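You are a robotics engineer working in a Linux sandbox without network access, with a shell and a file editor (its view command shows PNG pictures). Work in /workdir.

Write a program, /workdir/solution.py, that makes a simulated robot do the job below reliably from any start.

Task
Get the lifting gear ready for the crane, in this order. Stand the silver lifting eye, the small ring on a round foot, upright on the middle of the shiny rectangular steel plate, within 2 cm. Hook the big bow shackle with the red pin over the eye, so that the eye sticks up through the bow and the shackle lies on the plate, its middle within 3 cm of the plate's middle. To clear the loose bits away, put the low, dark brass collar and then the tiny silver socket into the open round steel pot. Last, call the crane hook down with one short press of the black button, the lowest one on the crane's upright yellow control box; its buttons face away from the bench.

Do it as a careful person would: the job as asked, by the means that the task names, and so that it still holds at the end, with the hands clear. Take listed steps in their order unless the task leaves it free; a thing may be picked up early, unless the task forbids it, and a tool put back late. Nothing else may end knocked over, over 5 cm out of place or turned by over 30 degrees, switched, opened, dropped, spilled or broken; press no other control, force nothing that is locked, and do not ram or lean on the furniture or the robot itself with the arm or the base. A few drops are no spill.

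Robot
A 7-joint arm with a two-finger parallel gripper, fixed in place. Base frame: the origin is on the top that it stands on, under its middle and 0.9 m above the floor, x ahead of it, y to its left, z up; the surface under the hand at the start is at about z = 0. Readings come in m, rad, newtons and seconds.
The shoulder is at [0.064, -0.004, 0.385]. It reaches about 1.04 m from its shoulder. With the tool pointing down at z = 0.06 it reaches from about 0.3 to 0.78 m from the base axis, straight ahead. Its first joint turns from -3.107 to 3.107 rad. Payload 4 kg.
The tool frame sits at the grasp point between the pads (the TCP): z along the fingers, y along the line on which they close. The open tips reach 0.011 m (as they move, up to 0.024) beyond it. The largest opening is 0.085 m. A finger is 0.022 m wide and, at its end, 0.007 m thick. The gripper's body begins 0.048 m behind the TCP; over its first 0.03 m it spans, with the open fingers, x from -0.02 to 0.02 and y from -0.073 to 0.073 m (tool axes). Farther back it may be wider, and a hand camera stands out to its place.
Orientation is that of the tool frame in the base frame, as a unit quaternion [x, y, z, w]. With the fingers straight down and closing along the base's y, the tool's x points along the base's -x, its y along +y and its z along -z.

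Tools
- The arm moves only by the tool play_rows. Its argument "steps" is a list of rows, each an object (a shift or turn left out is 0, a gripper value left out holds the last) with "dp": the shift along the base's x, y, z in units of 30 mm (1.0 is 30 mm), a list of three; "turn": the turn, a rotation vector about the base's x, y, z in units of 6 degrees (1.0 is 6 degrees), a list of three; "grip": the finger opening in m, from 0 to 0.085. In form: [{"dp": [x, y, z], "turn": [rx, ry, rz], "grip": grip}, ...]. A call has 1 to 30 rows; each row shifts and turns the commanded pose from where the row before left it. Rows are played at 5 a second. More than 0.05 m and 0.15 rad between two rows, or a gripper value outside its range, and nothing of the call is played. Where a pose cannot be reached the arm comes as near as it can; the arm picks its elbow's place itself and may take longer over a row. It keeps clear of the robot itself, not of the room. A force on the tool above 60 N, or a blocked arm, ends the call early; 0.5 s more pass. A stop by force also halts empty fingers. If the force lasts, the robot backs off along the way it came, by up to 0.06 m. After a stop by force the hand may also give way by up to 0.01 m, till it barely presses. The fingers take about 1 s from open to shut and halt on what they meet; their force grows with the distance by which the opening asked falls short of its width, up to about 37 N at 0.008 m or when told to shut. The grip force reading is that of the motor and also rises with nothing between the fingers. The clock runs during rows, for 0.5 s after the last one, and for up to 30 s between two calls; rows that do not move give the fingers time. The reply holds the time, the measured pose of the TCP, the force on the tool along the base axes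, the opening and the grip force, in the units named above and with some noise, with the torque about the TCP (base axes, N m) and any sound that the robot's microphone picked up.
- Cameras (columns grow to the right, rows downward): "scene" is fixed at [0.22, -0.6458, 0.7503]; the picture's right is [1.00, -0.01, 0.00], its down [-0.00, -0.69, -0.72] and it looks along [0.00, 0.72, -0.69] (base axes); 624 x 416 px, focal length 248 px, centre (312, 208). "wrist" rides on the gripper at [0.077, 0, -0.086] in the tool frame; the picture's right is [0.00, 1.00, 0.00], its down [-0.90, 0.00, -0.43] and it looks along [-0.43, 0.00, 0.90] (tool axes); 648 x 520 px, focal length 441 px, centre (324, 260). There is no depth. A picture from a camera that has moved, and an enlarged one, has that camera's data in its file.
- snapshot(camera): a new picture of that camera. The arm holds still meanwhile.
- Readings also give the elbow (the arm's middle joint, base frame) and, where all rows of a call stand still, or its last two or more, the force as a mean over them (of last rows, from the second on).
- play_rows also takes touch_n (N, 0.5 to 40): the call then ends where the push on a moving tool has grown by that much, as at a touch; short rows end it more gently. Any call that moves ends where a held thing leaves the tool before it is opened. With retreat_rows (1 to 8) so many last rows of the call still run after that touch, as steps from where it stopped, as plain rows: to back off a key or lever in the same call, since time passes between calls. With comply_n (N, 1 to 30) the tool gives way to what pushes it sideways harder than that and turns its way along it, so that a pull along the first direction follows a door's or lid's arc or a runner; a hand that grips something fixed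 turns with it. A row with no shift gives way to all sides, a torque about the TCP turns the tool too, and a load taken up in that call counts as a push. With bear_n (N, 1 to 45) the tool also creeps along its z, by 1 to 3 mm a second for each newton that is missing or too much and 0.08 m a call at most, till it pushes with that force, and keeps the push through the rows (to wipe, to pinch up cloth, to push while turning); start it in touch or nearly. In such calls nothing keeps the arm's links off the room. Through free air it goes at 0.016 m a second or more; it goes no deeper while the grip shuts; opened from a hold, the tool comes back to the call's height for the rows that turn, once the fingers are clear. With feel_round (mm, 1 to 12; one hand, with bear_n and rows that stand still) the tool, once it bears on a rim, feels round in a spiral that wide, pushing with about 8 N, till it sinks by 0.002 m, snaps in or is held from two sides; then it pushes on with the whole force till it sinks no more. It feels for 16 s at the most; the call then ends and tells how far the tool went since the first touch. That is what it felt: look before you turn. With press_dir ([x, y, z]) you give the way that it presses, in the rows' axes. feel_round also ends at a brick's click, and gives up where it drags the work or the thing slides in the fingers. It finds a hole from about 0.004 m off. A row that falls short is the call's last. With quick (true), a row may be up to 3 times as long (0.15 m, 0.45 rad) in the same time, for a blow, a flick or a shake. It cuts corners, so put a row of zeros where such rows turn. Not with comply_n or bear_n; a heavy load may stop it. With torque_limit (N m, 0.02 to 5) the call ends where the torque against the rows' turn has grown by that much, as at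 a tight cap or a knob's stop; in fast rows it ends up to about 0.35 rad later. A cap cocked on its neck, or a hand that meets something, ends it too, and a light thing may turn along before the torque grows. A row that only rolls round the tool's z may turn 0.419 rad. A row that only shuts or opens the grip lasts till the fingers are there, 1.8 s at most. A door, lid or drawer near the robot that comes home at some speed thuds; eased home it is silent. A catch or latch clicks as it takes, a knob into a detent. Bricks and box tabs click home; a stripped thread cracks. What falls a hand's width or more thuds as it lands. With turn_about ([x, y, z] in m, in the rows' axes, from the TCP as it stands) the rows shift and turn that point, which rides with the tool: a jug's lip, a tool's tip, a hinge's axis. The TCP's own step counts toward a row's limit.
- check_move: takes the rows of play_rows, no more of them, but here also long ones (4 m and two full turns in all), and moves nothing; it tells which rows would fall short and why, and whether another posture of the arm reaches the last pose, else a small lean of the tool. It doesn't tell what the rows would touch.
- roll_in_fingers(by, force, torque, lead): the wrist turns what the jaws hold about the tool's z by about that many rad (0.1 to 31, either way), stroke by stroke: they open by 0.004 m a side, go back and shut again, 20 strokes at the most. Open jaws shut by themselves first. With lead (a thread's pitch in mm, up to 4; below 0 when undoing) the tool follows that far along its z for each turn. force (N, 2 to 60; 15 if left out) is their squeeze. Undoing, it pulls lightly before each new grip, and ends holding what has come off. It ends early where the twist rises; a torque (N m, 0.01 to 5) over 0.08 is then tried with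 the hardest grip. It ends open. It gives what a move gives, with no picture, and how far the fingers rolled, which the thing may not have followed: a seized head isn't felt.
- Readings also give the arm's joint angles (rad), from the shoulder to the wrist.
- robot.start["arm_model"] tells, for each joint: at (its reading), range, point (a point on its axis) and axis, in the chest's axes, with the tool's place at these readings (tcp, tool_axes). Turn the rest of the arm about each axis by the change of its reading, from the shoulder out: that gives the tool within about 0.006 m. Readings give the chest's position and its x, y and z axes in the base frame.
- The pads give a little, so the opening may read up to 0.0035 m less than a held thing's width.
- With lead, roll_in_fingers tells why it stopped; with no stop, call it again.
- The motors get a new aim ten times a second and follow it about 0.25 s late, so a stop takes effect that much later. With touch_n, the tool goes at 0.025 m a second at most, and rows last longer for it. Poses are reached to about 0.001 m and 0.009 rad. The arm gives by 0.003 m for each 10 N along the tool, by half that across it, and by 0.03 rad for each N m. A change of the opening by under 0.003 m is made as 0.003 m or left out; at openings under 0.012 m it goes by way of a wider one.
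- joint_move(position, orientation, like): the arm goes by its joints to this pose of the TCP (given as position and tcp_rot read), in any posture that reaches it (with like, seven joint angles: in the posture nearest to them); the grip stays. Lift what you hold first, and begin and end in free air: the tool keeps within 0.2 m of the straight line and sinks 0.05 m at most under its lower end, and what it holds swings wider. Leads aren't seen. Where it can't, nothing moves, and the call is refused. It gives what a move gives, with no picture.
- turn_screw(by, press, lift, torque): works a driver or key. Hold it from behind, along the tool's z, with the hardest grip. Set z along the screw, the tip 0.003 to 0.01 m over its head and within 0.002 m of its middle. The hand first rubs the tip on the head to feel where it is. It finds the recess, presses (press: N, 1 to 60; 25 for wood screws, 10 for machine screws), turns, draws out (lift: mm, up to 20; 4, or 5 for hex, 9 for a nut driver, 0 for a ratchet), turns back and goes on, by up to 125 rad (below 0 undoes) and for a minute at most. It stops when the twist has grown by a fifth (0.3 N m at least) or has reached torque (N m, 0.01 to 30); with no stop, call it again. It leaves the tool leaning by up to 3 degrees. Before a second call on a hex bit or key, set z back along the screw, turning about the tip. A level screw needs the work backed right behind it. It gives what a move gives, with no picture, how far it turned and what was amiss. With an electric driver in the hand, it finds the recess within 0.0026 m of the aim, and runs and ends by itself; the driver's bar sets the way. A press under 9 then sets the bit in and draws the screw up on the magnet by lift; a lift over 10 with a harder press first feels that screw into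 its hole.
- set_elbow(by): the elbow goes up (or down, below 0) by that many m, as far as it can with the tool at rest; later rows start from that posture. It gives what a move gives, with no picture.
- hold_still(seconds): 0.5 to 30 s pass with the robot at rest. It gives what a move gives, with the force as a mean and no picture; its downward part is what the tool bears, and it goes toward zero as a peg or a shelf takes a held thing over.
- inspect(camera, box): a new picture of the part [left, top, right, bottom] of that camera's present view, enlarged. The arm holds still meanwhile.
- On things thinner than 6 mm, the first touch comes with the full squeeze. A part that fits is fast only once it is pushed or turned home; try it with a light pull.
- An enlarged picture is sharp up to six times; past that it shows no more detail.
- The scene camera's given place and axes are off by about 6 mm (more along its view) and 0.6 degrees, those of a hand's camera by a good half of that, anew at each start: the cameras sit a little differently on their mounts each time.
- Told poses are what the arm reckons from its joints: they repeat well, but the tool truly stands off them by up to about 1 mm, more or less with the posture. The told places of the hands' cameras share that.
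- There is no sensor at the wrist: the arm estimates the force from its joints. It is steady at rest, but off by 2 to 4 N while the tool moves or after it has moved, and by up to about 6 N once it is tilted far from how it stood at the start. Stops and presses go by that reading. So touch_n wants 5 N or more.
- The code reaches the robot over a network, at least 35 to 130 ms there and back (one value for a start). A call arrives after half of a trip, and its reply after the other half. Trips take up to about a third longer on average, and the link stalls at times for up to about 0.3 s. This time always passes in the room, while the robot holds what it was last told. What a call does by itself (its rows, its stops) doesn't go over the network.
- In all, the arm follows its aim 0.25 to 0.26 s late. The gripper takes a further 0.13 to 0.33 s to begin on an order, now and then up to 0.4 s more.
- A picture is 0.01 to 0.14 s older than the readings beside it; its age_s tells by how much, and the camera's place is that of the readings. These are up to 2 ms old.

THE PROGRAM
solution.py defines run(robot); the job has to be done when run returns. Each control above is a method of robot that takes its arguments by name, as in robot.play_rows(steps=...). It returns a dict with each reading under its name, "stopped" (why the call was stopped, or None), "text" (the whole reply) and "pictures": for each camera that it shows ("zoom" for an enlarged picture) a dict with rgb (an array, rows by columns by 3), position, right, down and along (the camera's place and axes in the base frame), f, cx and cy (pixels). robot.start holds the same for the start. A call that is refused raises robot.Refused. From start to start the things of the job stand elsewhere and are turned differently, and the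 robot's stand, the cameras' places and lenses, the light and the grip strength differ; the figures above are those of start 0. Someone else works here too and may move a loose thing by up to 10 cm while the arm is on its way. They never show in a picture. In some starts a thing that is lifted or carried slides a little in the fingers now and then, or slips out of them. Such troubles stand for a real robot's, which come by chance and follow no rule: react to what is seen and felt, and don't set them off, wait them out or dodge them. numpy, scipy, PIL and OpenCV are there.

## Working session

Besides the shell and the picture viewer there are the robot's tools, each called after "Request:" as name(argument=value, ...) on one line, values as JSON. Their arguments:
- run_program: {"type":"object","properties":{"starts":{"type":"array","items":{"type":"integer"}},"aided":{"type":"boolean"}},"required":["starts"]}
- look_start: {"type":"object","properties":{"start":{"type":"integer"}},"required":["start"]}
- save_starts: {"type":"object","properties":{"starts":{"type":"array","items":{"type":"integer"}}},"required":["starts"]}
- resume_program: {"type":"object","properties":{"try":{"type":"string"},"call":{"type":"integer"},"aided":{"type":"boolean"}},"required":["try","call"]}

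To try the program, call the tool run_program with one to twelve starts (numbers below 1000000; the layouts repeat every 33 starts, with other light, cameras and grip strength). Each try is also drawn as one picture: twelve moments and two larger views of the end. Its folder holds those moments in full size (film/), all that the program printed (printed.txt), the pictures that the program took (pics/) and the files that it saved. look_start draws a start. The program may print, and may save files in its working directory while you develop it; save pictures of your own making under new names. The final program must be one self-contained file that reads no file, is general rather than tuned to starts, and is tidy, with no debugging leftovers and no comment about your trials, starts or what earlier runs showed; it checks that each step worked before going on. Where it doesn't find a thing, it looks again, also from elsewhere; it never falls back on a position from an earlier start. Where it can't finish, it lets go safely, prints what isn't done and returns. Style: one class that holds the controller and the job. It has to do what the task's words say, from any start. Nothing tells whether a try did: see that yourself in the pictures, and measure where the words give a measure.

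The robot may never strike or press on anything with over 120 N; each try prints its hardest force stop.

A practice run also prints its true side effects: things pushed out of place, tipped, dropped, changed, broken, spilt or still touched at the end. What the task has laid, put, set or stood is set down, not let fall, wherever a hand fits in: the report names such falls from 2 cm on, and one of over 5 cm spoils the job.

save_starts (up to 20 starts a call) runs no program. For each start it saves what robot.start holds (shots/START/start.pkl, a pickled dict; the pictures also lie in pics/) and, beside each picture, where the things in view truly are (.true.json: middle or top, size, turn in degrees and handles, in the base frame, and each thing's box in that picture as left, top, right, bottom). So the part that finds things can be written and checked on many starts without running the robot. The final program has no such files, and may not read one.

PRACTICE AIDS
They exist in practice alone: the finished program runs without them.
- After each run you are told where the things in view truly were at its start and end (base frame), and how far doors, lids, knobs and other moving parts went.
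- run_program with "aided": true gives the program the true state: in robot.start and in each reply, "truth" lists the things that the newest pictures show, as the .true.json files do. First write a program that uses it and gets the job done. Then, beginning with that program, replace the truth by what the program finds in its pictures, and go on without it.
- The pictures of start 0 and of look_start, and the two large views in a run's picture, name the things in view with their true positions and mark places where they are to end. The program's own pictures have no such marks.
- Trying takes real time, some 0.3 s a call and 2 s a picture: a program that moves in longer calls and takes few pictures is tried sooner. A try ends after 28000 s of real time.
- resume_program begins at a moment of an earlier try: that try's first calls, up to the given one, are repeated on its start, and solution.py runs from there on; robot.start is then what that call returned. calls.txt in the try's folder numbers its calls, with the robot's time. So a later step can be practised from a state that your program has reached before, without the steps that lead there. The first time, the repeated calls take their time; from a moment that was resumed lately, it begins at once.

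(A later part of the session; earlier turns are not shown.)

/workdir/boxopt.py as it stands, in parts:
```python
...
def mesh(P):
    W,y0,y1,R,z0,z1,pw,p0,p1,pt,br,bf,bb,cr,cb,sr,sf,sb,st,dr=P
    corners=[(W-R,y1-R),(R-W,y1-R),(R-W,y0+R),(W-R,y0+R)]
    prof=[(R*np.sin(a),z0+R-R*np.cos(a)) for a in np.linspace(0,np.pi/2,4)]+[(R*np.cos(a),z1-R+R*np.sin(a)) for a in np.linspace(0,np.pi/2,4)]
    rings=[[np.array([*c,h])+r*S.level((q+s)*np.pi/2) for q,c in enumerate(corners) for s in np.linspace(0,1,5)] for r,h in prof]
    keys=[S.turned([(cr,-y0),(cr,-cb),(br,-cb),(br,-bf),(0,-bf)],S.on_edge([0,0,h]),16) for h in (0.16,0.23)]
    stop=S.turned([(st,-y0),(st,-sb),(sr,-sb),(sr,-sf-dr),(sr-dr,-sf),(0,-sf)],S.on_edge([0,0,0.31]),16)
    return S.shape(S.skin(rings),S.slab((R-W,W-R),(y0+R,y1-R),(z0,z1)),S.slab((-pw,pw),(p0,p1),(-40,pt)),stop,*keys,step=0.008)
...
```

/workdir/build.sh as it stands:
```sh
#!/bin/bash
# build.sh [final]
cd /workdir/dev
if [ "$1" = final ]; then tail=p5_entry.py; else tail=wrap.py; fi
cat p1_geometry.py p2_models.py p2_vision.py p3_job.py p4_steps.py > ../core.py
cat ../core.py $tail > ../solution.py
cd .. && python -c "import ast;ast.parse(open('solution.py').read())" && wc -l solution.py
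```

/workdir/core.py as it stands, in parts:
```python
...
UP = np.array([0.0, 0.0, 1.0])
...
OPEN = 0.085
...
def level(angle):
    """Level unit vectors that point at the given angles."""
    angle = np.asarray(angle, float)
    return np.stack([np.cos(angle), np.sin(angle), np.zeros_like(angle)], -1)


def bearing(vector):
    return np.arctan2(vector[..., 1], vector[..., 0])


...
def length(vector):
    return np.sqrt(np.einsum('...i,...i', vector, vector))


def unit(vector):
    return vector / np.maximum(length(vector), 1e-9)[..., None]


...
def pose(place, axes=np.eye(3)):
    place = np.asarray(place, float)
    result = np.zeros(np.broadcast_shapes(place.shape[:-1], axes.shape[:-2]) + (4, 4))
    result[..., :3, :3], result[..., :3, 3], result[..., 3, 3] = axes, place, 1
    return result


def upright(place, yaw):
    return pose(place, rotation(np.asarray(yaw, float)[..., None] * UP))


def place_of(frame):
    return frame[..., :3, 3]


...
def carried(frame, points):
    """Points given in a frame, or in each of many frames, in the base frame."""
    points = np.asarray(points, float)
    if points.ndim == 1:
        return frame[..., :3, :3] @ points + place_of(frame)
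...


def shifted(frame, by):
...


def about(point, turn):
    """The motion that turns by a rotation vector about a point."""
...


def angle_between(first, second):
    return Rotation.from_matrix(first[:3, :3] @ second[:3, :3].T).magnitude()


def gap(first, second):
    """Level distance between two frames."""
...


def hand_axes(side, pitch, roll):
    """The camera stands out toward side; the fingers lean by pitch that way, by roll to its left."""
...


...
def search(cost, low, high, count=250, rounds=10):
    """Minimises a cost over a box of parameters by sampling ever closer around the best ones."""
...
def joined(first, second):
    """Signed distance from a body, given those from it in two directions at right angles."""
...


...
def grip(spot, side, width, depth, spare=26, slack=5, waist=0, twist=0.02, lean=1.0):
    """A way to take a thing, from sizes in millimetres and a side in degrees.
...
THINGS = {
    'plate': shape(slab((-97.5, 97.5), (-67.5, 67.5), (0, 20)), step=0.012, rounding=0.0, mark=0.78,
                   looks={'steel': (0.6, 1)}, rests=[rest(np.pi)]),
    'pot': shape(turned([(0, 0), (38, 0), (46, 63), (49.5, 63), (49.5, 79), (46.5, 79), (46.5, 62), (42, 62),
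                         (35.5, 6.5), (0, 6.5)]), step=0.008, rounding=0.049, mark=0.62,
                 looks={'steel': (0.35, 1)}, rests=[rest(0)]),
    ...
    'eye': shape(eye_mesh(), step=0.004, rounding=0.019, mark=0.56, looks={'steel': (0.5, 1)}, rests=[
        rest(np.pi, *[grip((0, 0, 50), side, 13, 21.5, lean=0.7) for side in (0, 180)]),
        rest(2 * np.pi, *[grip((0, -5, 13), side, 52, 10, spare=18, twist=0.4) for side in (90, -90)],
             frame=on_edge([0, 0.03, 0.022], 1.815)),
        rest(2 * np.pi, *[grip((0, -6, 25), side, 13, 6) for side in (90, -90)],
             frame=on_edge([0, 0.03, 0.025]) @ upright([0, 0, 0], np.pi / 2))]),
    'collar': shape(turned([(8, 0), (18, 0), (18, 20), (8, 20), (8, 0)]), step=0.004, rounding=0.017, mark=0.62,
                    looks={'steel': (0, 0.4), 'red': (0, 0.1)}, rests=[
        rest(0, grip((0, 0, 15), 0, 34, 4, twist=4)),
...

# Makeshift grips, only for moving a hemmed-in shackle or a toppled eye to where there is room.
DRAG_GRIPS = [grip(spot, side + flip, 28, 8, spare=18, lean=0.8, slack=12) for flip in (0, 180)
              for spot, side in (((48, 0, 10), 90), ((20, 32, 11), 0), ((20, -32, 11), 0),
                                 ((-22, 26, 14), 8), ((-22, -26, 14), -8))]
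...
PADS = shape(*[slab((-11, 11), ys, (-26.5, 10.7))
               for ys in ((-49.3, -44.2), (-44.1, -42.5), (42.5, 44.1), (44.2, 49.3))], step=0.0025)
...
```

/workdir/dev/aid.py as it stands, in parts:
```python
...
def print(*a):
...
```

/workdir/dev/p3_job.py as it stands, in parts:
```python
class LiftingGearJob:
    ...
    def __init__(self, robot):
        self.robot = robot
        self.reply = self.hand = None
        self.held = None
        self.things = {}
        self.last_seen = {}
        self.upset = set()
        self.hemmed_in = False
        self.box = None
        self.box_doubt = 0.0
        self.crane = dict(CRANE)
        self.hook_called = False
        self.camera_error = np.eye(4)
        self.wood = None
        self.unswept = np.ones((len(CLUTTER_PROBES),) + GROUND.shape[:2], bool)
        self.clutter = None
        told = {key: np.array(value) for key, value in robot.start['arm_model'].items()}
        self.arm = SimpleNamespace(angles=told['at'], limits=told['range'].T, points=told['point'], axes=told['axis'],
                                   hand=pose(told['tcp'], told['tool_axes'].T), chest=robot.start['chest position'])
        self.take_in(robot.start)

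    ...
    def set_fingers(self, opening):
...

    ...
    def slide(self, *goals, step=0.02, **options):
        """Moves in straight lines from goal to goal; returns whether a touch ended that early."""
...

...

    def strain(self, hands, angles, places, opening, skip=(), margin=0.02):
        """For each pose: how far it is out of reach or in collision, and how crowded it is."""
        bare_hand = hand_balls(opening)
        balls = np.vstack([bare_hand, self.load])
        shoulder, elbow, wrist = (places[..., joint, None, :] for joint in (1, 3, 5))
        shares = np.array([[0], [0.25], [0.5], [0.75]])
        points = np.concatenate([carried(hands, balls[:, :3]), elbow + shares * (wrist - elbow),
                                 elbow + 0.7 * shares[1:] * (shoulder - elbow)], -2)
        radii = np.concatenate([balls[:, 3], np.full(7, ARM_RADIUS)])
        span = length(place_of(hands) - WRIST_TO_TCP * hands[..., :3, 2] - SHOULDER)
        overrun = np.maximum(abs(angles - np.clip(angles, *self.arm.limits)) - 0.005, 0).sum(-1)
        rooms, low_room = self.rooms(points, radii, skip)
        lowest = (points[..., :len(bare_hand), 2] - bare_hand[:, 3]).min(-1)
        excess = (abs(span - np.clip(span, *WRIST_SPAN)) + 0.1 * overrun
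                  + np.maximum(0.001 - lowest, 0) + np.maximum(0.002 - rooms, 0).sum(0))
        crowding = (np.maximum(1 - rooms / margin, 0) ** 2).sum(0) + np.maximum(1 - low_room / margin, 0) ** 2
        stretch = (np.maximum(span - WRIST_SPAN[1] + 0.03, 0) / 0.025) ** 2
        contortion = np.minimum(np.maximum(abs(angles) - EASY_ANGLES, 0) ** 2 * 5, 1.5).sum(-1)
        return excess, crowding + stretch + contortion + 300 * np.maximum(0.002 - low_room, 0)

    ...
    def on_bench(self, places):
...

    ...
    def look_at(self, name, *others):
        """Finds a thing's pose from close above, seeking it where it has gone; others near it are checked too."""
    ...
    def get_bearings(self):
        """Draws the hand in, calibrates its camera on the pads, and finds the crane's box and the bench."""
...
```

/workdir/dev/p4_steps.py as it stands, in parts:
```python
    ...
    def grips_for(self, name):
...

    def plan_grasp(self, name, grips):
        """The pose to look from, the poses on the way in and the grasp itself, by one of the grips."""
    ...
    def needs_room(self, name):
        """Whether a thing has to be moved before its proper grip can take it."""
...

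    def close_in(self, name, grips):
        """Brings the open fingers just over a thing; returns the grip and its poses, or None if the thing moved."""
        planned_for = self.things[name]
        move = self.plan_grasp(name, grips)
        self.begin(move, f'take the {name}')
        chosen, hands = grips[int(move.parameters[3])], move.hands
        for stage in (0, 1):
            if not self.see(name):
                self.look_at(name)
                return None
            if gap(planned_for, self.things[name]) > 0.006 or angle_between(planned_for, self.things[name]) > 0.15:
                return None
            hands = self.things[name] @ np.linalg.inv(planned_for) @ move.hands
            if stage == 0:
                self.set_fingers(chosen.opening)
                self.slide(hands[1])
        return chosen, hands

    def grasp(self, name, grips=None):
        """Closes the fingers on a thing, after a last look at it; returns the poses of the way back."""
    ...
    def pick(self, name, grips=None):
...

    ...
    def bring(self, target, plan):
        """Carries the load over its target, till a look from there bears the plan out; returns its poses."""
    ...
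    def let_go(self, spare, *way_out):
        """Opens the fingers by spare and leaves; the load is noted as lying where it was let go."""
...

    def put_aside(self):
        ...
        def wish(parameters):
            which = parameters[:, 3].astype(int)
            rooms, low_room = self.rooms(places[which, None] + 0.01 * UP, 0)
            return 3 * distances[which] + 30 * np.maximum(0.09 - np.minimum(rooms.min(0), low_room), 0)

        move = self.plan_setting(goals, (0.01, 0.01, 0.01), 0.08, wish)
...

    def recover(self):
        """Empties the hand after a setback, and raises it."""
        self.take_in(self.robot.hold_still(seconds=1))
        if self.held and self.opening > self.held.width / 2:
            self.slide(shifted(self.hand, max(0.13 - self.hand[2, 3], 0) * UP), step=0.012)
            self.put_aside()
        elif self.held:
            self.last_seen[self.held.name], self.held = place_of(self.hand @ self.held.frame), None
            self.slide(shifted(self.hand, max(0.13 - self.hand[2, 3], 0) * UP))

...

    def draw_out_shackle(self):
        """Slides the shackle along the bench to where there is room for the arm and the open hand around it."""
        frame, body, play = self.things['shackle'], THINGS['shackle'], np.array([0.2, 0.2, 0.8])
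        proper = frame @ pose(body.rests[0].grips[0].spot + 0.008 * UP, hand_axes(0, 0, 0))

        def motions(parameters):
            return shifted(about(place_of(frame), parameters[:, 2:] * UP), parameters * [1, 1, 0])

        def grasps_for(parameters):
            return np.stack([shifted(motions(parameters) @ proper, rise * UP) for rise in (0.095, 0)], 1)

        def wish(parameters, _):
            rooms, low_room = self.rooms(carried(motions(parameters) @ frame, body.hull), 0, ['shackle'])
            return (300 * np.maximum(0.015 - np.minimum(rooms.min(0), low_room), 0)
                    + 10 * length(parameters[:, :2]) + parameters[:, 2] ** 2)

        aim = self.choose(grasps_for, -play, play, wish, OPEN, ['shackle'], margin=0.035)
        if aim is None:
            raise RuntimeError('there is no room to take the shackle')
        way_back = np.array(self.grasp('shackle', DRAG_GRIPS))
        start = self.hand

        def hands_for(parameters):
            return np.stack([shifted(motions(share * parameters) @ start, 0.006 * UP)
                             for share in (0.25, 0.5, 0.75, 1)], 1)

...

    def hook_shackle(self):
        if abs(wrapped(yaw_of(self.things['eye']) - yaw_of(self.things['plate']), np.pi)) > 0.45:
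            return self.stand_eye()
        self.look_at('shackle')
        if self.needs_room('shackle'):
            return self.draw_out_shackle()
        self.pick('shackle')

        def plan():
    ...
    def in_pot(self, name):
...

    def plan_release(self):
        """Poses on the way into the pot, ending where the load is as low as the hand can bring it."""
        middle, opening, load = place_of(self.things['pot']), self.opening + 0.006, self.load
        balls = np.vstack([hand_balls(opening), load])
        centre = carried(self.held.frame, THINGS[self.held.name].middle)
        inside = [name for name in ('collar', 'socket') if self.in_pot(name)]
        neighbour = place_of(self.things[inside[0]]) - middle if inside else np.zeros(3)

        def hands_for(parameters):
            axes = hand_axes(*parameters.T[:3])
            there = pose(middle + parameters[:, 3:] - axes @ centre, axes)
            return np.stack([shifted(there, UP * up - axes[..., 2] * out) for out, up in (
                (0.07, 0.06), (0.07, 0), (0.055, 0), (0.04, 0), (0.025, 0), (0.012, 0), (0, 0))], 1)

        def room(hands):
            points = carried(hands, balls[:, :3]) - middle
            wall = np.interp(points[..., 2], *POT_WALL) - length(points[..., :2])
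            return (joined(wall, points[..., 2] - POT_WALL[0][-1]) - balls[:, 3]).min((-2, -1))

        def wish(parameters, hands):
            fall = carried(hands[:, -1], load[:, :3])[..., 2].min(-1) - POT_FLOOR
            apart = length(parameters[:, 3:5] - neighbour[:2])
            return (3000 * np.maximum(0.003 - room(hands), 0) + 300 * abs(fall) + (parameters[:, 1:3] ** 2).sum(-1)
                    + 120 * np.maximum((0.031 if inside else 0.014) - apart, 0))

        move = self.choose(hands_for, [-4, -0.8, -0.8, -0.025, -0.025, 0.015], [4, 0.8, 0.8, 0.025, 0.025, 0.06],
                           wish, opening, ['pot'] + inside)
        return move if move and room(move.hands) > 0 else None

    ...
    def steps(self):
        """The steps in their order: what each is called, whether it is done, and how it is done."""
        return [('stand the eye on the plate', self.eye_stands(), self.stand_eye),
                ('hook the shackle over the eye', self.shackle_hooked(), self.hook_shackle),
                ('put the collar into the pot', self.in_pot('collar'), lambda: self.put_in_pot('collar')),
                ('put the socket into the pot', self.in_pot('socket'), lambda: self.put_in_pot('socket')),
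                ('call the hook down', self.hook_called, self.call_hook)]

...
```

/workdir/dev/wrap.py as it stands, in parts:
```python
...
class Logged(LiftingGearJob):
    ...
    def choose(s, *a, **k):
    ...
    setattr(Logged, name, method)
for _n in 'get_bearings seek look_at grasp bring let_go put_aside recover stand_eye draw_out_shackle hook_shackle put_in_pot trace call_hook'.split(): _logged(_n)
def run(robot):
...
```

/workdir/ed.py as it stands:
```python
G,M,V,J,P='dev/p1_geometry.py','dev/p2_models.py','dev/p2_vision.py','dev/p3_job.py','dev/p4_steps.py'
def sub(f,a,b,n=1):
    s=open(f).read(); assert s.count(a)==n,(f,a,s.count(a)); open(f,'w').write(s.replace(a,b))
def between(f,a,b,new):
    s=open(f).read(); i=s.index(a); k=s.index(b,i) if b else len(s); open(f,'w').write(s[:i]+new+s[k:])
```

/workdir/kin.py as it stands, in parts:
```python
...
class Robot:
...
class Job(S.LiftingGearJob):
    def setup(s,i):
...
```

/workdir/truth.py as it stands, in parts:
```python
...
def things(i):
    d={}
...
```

View /workdir/view/m.png

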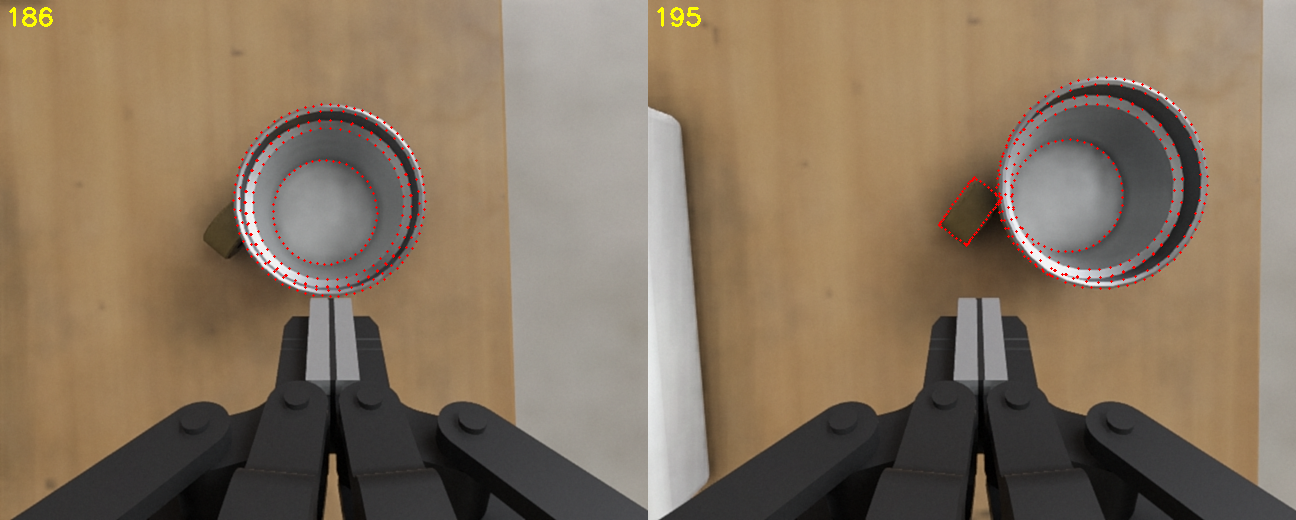

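```bash
cd /workdir; export OMP_NUM_THREADS=1 OPENBLAS_NUM_THREADS=1; cat > hem.py <<'E'
"""Bits lying against the pot: which grips have a plan."""
import sys,numpy as np, core as S, kin as K
from collections import Counter
n=sys.argv[1]; rng=np.random.default_rng(5); b=S.THINGS[n]; C=Counter()
LOOSE={'collar':[S.grip((0,0,20),0,30,8,spare=22,slack=13,twist=4,lean=1.1)],'socket':[S.grip((0,0,9),0,25,6,spare=19,slack=12,twist=4,lean=1.1)]}[n]
_block=S.block
def tapered(frame,xs,ys,zs,rounding=0.0):
    f=_block(frame,xs,ys,zs,rounding)
    if rounding!=0.049: return f
    return lambda p:S.joined(S.length((p-S.place_of(frame))[...,:2])-np.interp(p[...,2],(0,0.058,0.062),(0.038,0.046,0.0495)),p[...,2]-0.079)
for rep in range(int(sys.argv[2])):
    i=int(rng.integers(33)); j=K.Job(K.Robot(i)); j.setup(i); j.get_bearings(); pot=S.place_of(j.W['pot'])
    for _ in range(200):
        a=rng.uniform(-np.pi,np.pi); p=pot+S.level(S.bearing(pot)+np.pi+a)*rng.uniform(0.05,0.085)
        f=S.upright(p,rng.uniform(-np.pi,np.pi))@b.rests[-1].frame; H=S.carried(f,b.mesh.reshape(-1,3))
        if S.length((H-pot)[:,:2]).min()>0.041 and j.on_bench(p-0.03*j.B[:3,1]): break
    j.things={'pot':j.W['pot'],'plate':j.W['plate'],n:f}; out=''
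    for blk,g in ((_block,j.grips_for(n)),(tapered,j.grips_for(n)),(_block,LOOSE),(tapered,LOOSE)):
        S.block=blk; ok=j.plan_grasp(n,g) is not None; out+='Y' if ok else '-'
        if out=='Y': break
    S.block=_block; C[out]+=1
    if out!='Y': print(i,'r %.2f'%S.length(p-S.SHOULDER*[1,1,0]),'ang %4.0f d %.0f'%(np.degrees(a),1000*S.length(p-pot)),out,flush=True)
print(n,C)
E
(timeout 560 python hem.py collar 45 > o1.txt 2>&1 &); timeout 560 python hem.py socket 45 > o2.txt 2>&1; sleep 15; paste o1.txt o2.txt | cut -c1-200
```

```text
22 r 0.82 ang  111 d 68 ----	22 r 0.82 ang  111 d 68 ----
26 r 0.77 ang -161 d 63 --YY	26 r 0.77 ang -161 d 63 ----
4 r 0.94 ang -162 d 85 ----	4 r 0.94 ang -162 d 85 ----
1 r 0.76 ang  -96 d 65 -Y-Y	1 r 0.76 ang  -96 d 65 -Y-Y
29 r 0.62 ang -107 d 61 -YYY	29 r 0.62 ang -107 d 61 -YYY
5 r 0.87 ang -126 d 74 ----	5 r 0.87 ang -126 d 74 ----
10 r 0.88 ang  108 d 68 ----	10 r 0.87 ang  108 d 58 ----
31 r 0.96 ang -175 d 83 ----	26 r 0.79 ang -175 d 83 ----
7 r 0.80 ang  124 d 63 ----	21 r 0.55 ang   41 d 83 ----
22 r 0.86 ang  157 d 69 ----	11 r 0.82 ang  125 d 64 ----
13 r 0.86 ang   87 d 74 -Y-Y	14 r 0.94 ang -180 d 65 ----
14 r 0.94 ang -180 d 65 ----	13 r 0.94 ang  157 d 82 ----
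13 r 0.94 ang  157 d 82 ----	10 r 0.88 ang -112 d 79 ----
10 r 0.88 ang -112 d 79 ----	32 r 0.80 ang  118 d 55 ----
32 r 0.74 ang  -34 d 53 -YYY	8 r 0.90 ang  131 d 60 ----
27 r 0.88 ang -130 d 68 ----	10 r 0.91 ang -179 d 57 ----
32 r 0.77 ang  -80 d 66 -Y-Y	1 r 0.82 ang  154 d 81 ----
31 r 0.91 ang  117 d 58 ----	15 r 0.73 ang -126 d 57 ----
3 r 0.80 ang   81 d 69 -YYY	8 r 0.88 ang -102 d 71 ----
20 r 0.55 ang   62 d 57 --YY	1 r 0.71 ang  -54 d 63 -YYY
32 r 0.79 ang  -91 d 80 -YYY	22 r 0.78 ang   74 d 62 -Y-Y
14 r 0.90 ang -111 d 74 ----	13 r 0.91 ang  134 d 68 ----
1 r 0.82 ang -147 d 83 ----	7 r 0.70 ang   13 d 61 -YYY
18 r 0.76 ang -103 d 65 ----	24 r 0.75 ang -165 d 69 ----
2 r 0.78 ang  141 d 58 ----	17 r 0.60 ang  -91 d 69 -YYY
32 r 0.82 ang  152 d 54 ----	27 r 0.91 ang  177 d 76 ----
23 r 0.91 ang  161 d 63 ----	6 r 0.80 ang  -74 d 66 -YYY
25 r 0.70 ang  -80 d 58 --YY	0 r 0.79 ang -174 d 59 ----
collar Counter({'----': 18, 'Y': 17, '-YYY': 4, '--YY': 3, '-Y-Y': 3})	1 r 0.79 ang -121 d 74 ----
	3 r 0.83 ang -111 d 74 ----
	13 r 0.91 ang  152 d 57 ----
	socket Counter({'----': 24, 'Y': 14, '-YYY': 5, '-Y-Y': 2})
```

```bash
cd /workdir; export OMP_NUM_THREADS=1 OPENBLAS_NUM_THREADS=1; cp -r dev /workdir/dev_old/before_pot; python - <<'E'
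from ed import *
sub(G,'''def angle_between(''','''def slid(frame, changes):
    """The motions that shift a frame along x and y and turn it about its own upright, one for each change."""
    return shifted(about(place_of(frame), changes[:, 2:] * UP), changes * [1, 1, 0])


def angle_between(''')
sub(M,'''# Makeshift grips, only for moving a hemmed-in shackle or a toppled eye to where there is room.
''','''# Makeshift grips: for moving the shackle, a toppled eye or the pot to make room, and for bits that lie awkwardly.
DRAG_PLAY = np.array([0.2, 0.2, 0.8])
''')
sub(M,'''for side in (0, 180)]

PADS''','''for side in (0, 180)]
RIM_GRIPS = [grip(48 * level(np.radians(angle)) + 79 * UP, angle + side, 4, 13, twist=0.1)
             for angle in range(0, 360, 30) for side in (90, -90)]
LOOSE_GRIPS = {'collar': [grip((0, 0, 20), 0, 30, 8, spare=22, slack=13, twist=4)],
               'socket': [grip((0, 0, 9), 0, 25, 6, spare=19, slack=12, twist=4)]}

PADS''')
between(P,'    def draw_out_shackle(self):','    def hook_shackle(self):','''    def draw_out_shackle(self):
        """Slides the shackle along the bench to where there is room for the arm and the open hand around it."""
        frame, body = self.things['shackle'], THINGS['shackle']
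        proper = frame @ pose(body.rests[0].grips[0].spot + 0.008 * UP, hand_axes(0, 0, 0))

        def grasps_for(changes):
            return np.stack([shifted(slid(frame, changes) @ proper, rise * UP) for rise in (0.095, 0)], 1)

        def wish(changes, _):
            room = self.least_room(carried(slid(frame, changes) @ frame, body.hull), ['shackle'])
            return 300 * np.maximum(0.015 - room, 0) + 10 * length(changes[:, :2]) + changes[:, 2] ** 2

        aim = self.choose(grasps_for, -DRAG_PLAY, DRAG_PLAY, wish, OPEN, ['shackle'], margin=0.035)
        if aim is None:
            raise RuntimeError('there is no room to take the shackle')
        self.drag('shackle', DRAG_GRIPS, aim.parameters)

''')
sub(P,'''    def recover(self):''','''    def drag(self, name, grips, change, riders=()):
        """Slides a thing, and those that ride in it, over the bench: as nearly by the change as there is room for."""
        frame, way_back = self.things[name], np.array(self.grasp(name, grips))
        start = self.hand

        def hands_for(changes):
            return np.stack([shifted(slid(frame, share * changes) @ start, 0.006 * UP)
                             for share in (0.25, 0.5, 0.75, 1)], 1)

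        move = self.choose(hands_for, -DRAG_PLAY, DRAG_PLAY,
                           lambda changes, _: length((changes - change) * [100, 100, 10]), self.opening, riders)
        if move is not None:
            self.slide(*shifted(move.hands, -0.005 * UP), step=0.008, touch_n=25)
        motion = self.hand @ np.linalg.inv(start)
        self.things.update({rider: motion @ self.things[rider] for rider in riders})
        self.let_go(0.02, *(motion @ way_back))
        self.set_fingers(OPEN)

    def recover(self):''')
sub(P,'''            rooms, low_room = self.rooms(places[which, None] + 0.01 * UP, 0)
            return 3 * distances[which] + 30 * np.maximum(0.09 - np.minimum(rooms.min(0), low_room), 0)
''','''            return 3 * distances[which] + 30 * np.maximum(0.09 - self.least_room(places[which, None] + 0.01 * UP), 0)
''')
sub(J,'''    def strain(self''','''    def least_room(self, points, skip=()):
        rooms, low_room = self.rooms(points, 0, skip)
        return np.minimum(rooms.min(0), low_room)

    def strain(self''')
sub(P,'''    def plan_release(self):''','''    def contents(self):
        return [name for name in ('collar', 'socket') if self.in_pot(name)]

    def move_pot_from(self, name):
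        """Slides the pot out of the hand's way to a bit that lies close by it."""
        pot, bit = self.things['pot'], place_of(self.things[name])
        hands_way = bit - np.linspace(0, 0.25, 6)[:, None] * unit(bit * [1, 1, 0])

        def cost(shifts):
            places = place_of(pot) + shifts
            rooms = [self.least_room(carried(shifted(pot, share * shifts), THINGS['pot'].hull),
                                     ['pot'] + self.contents()) - 0.02 * share for share in (0.3, 0.6, 1)]
            apart = length(places[:, None] - hands_way).min(-1)
            farther = np.maximum(length(places) - max(length(place_of(pot)), 0.75), 0)
            return (300 * np.maximum(-np.min(rooms, 0), 0) + 100 * np.maximum(0.14 - apart, 0) + 100 * farther
                    + 100 * ~self.on_bench(places - 0.06 * self.box[:3, 1]) + 10 * length(shifts))

        if self.pot_home is None:
            self.pot_home = pot
        self.drag('pot', RIM_GRIPS, search(cost, -DRAG_PLAY * [1, 1, 0], DRAG_PLAY * [1, 1, 0]), self.contents())

    def pot_at_home(self):
        return self.pot_home is None or ('pot' in self.things and gap(self.things['pot'], self.pot_home) < 0.02)

    def put_pot_back(self):
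        self.look_at('pot')
        self.drag('pot', RIM_GRIPS, place_of(self.pot_home) - place_of(self.things['pot']), self.contents())
        self.look_at('pot', *self.contents())

    def plan_release(self):''')
sub(P,'''        inside = [name for name in ('collar', 'socket') if self.in_pot(name)]
''','''        inside = self.contents()
''')
sub(P,'''        self.look_at(name)
        self.pick(name)
        hands = self.bring('pot\'''','''        self.look_at(name)
        if self.in_pot(name):
            return
        if not self.needs_room(name):
            self.pick(name)
        elif gap(self.things[name], self.things['pot']) < 0.13 and name in self.things:
            return self.move_pot_from(name)
        else:
            self.pick(name, LOOSE_GRIPS[name])
        hands = self.bring('pot\''''.replace(" and name in self.things",""))
sub(P,'''                ('call the hook down\'''','''                ('leave the pot in its place', self.pot_at_home(), self.put_pot_back),
                ('call the hook down\'''')
sub(J,'''        self.hemmed_in = False
''','''        self.hemmed_in = False
        self.pot_home = None
''')
s=open('dev/wrap.py').read().replace("put_in_pot trace","put_in_pot move_pot_from put_pot_back drag trace"); open('dev/wrap.py','w').write(s)
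E
./build.sh; awk 'length>120{print FILENAME": "FNR": "length}' dev/p[1-5]*.py; sed -n '/def put_in_pot/,/def plan_press/p' dev/p4_steps.py; sed -n '70,110p' kin.py | cut -c1-200
```

```text
1700 solution.py
    def put_in_pot(self, name):
        self.look_at('pot')
        if name not in self.things:
            return self.trace(name)
        self.look_at(name)
        if self.in_pot(name):
            return
        if not self.needs_room(name):
            self.pick(name)
        elif gap(self.things[name], self.things['pot']) < 0.13:
            return self.move_pot_from(name)
        else:
            self.pick(name, LOOSE_GRIPS[name])
        hands = self.bring('pot', self.plan_release)
        self.slide(hands[1], step=0.012)
        self.slide(hands[-1], step=0.005, touch_n=6)
        if carried(self.hand @ self.held.frame, THINGS[name].middle)[2] > 0.065:
            raise RuntimeError(f'the {name} does not go into the pot')
        self.let_go(0.006, hands[1], hands[0])
        self.set_fingers(OPEN)
        self.look_at('pot', name)

    def plan_press(self):
        sight=s.box[:3,:3]@S.unit(np.array([1,0.5,-0.4]))
        s.view(S.carried(s.box,S.BUTTON+0.03*S.UP),0.25,sight)
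        s.set_fingers(0); s.crane['hook']=S.LOWERED_HOOK; m=s.plan_press(); s.begin(m,'press'); s.hook_called=True
    def draw_out_shackle(s): s.notes.append('DRAG'); super().draw_out_shackle()
    def recover(s): s.notes.append('recover'); super().recover()
if __name__=='__main__':
    for i in map(int,sys.argv[1:]):
        j=Job(Robot(i)); j.setup(i); t=time.process_time()
        if len(j.W)<6: print(i,'lacks',set(NAMES)-set(j.W)); continue
        j.run(); print(i,'cpu %.0f'%(time.process_time()-t),'t %.0f'%(j.robot.rows/5),j.notes[:12],flush=True)
```

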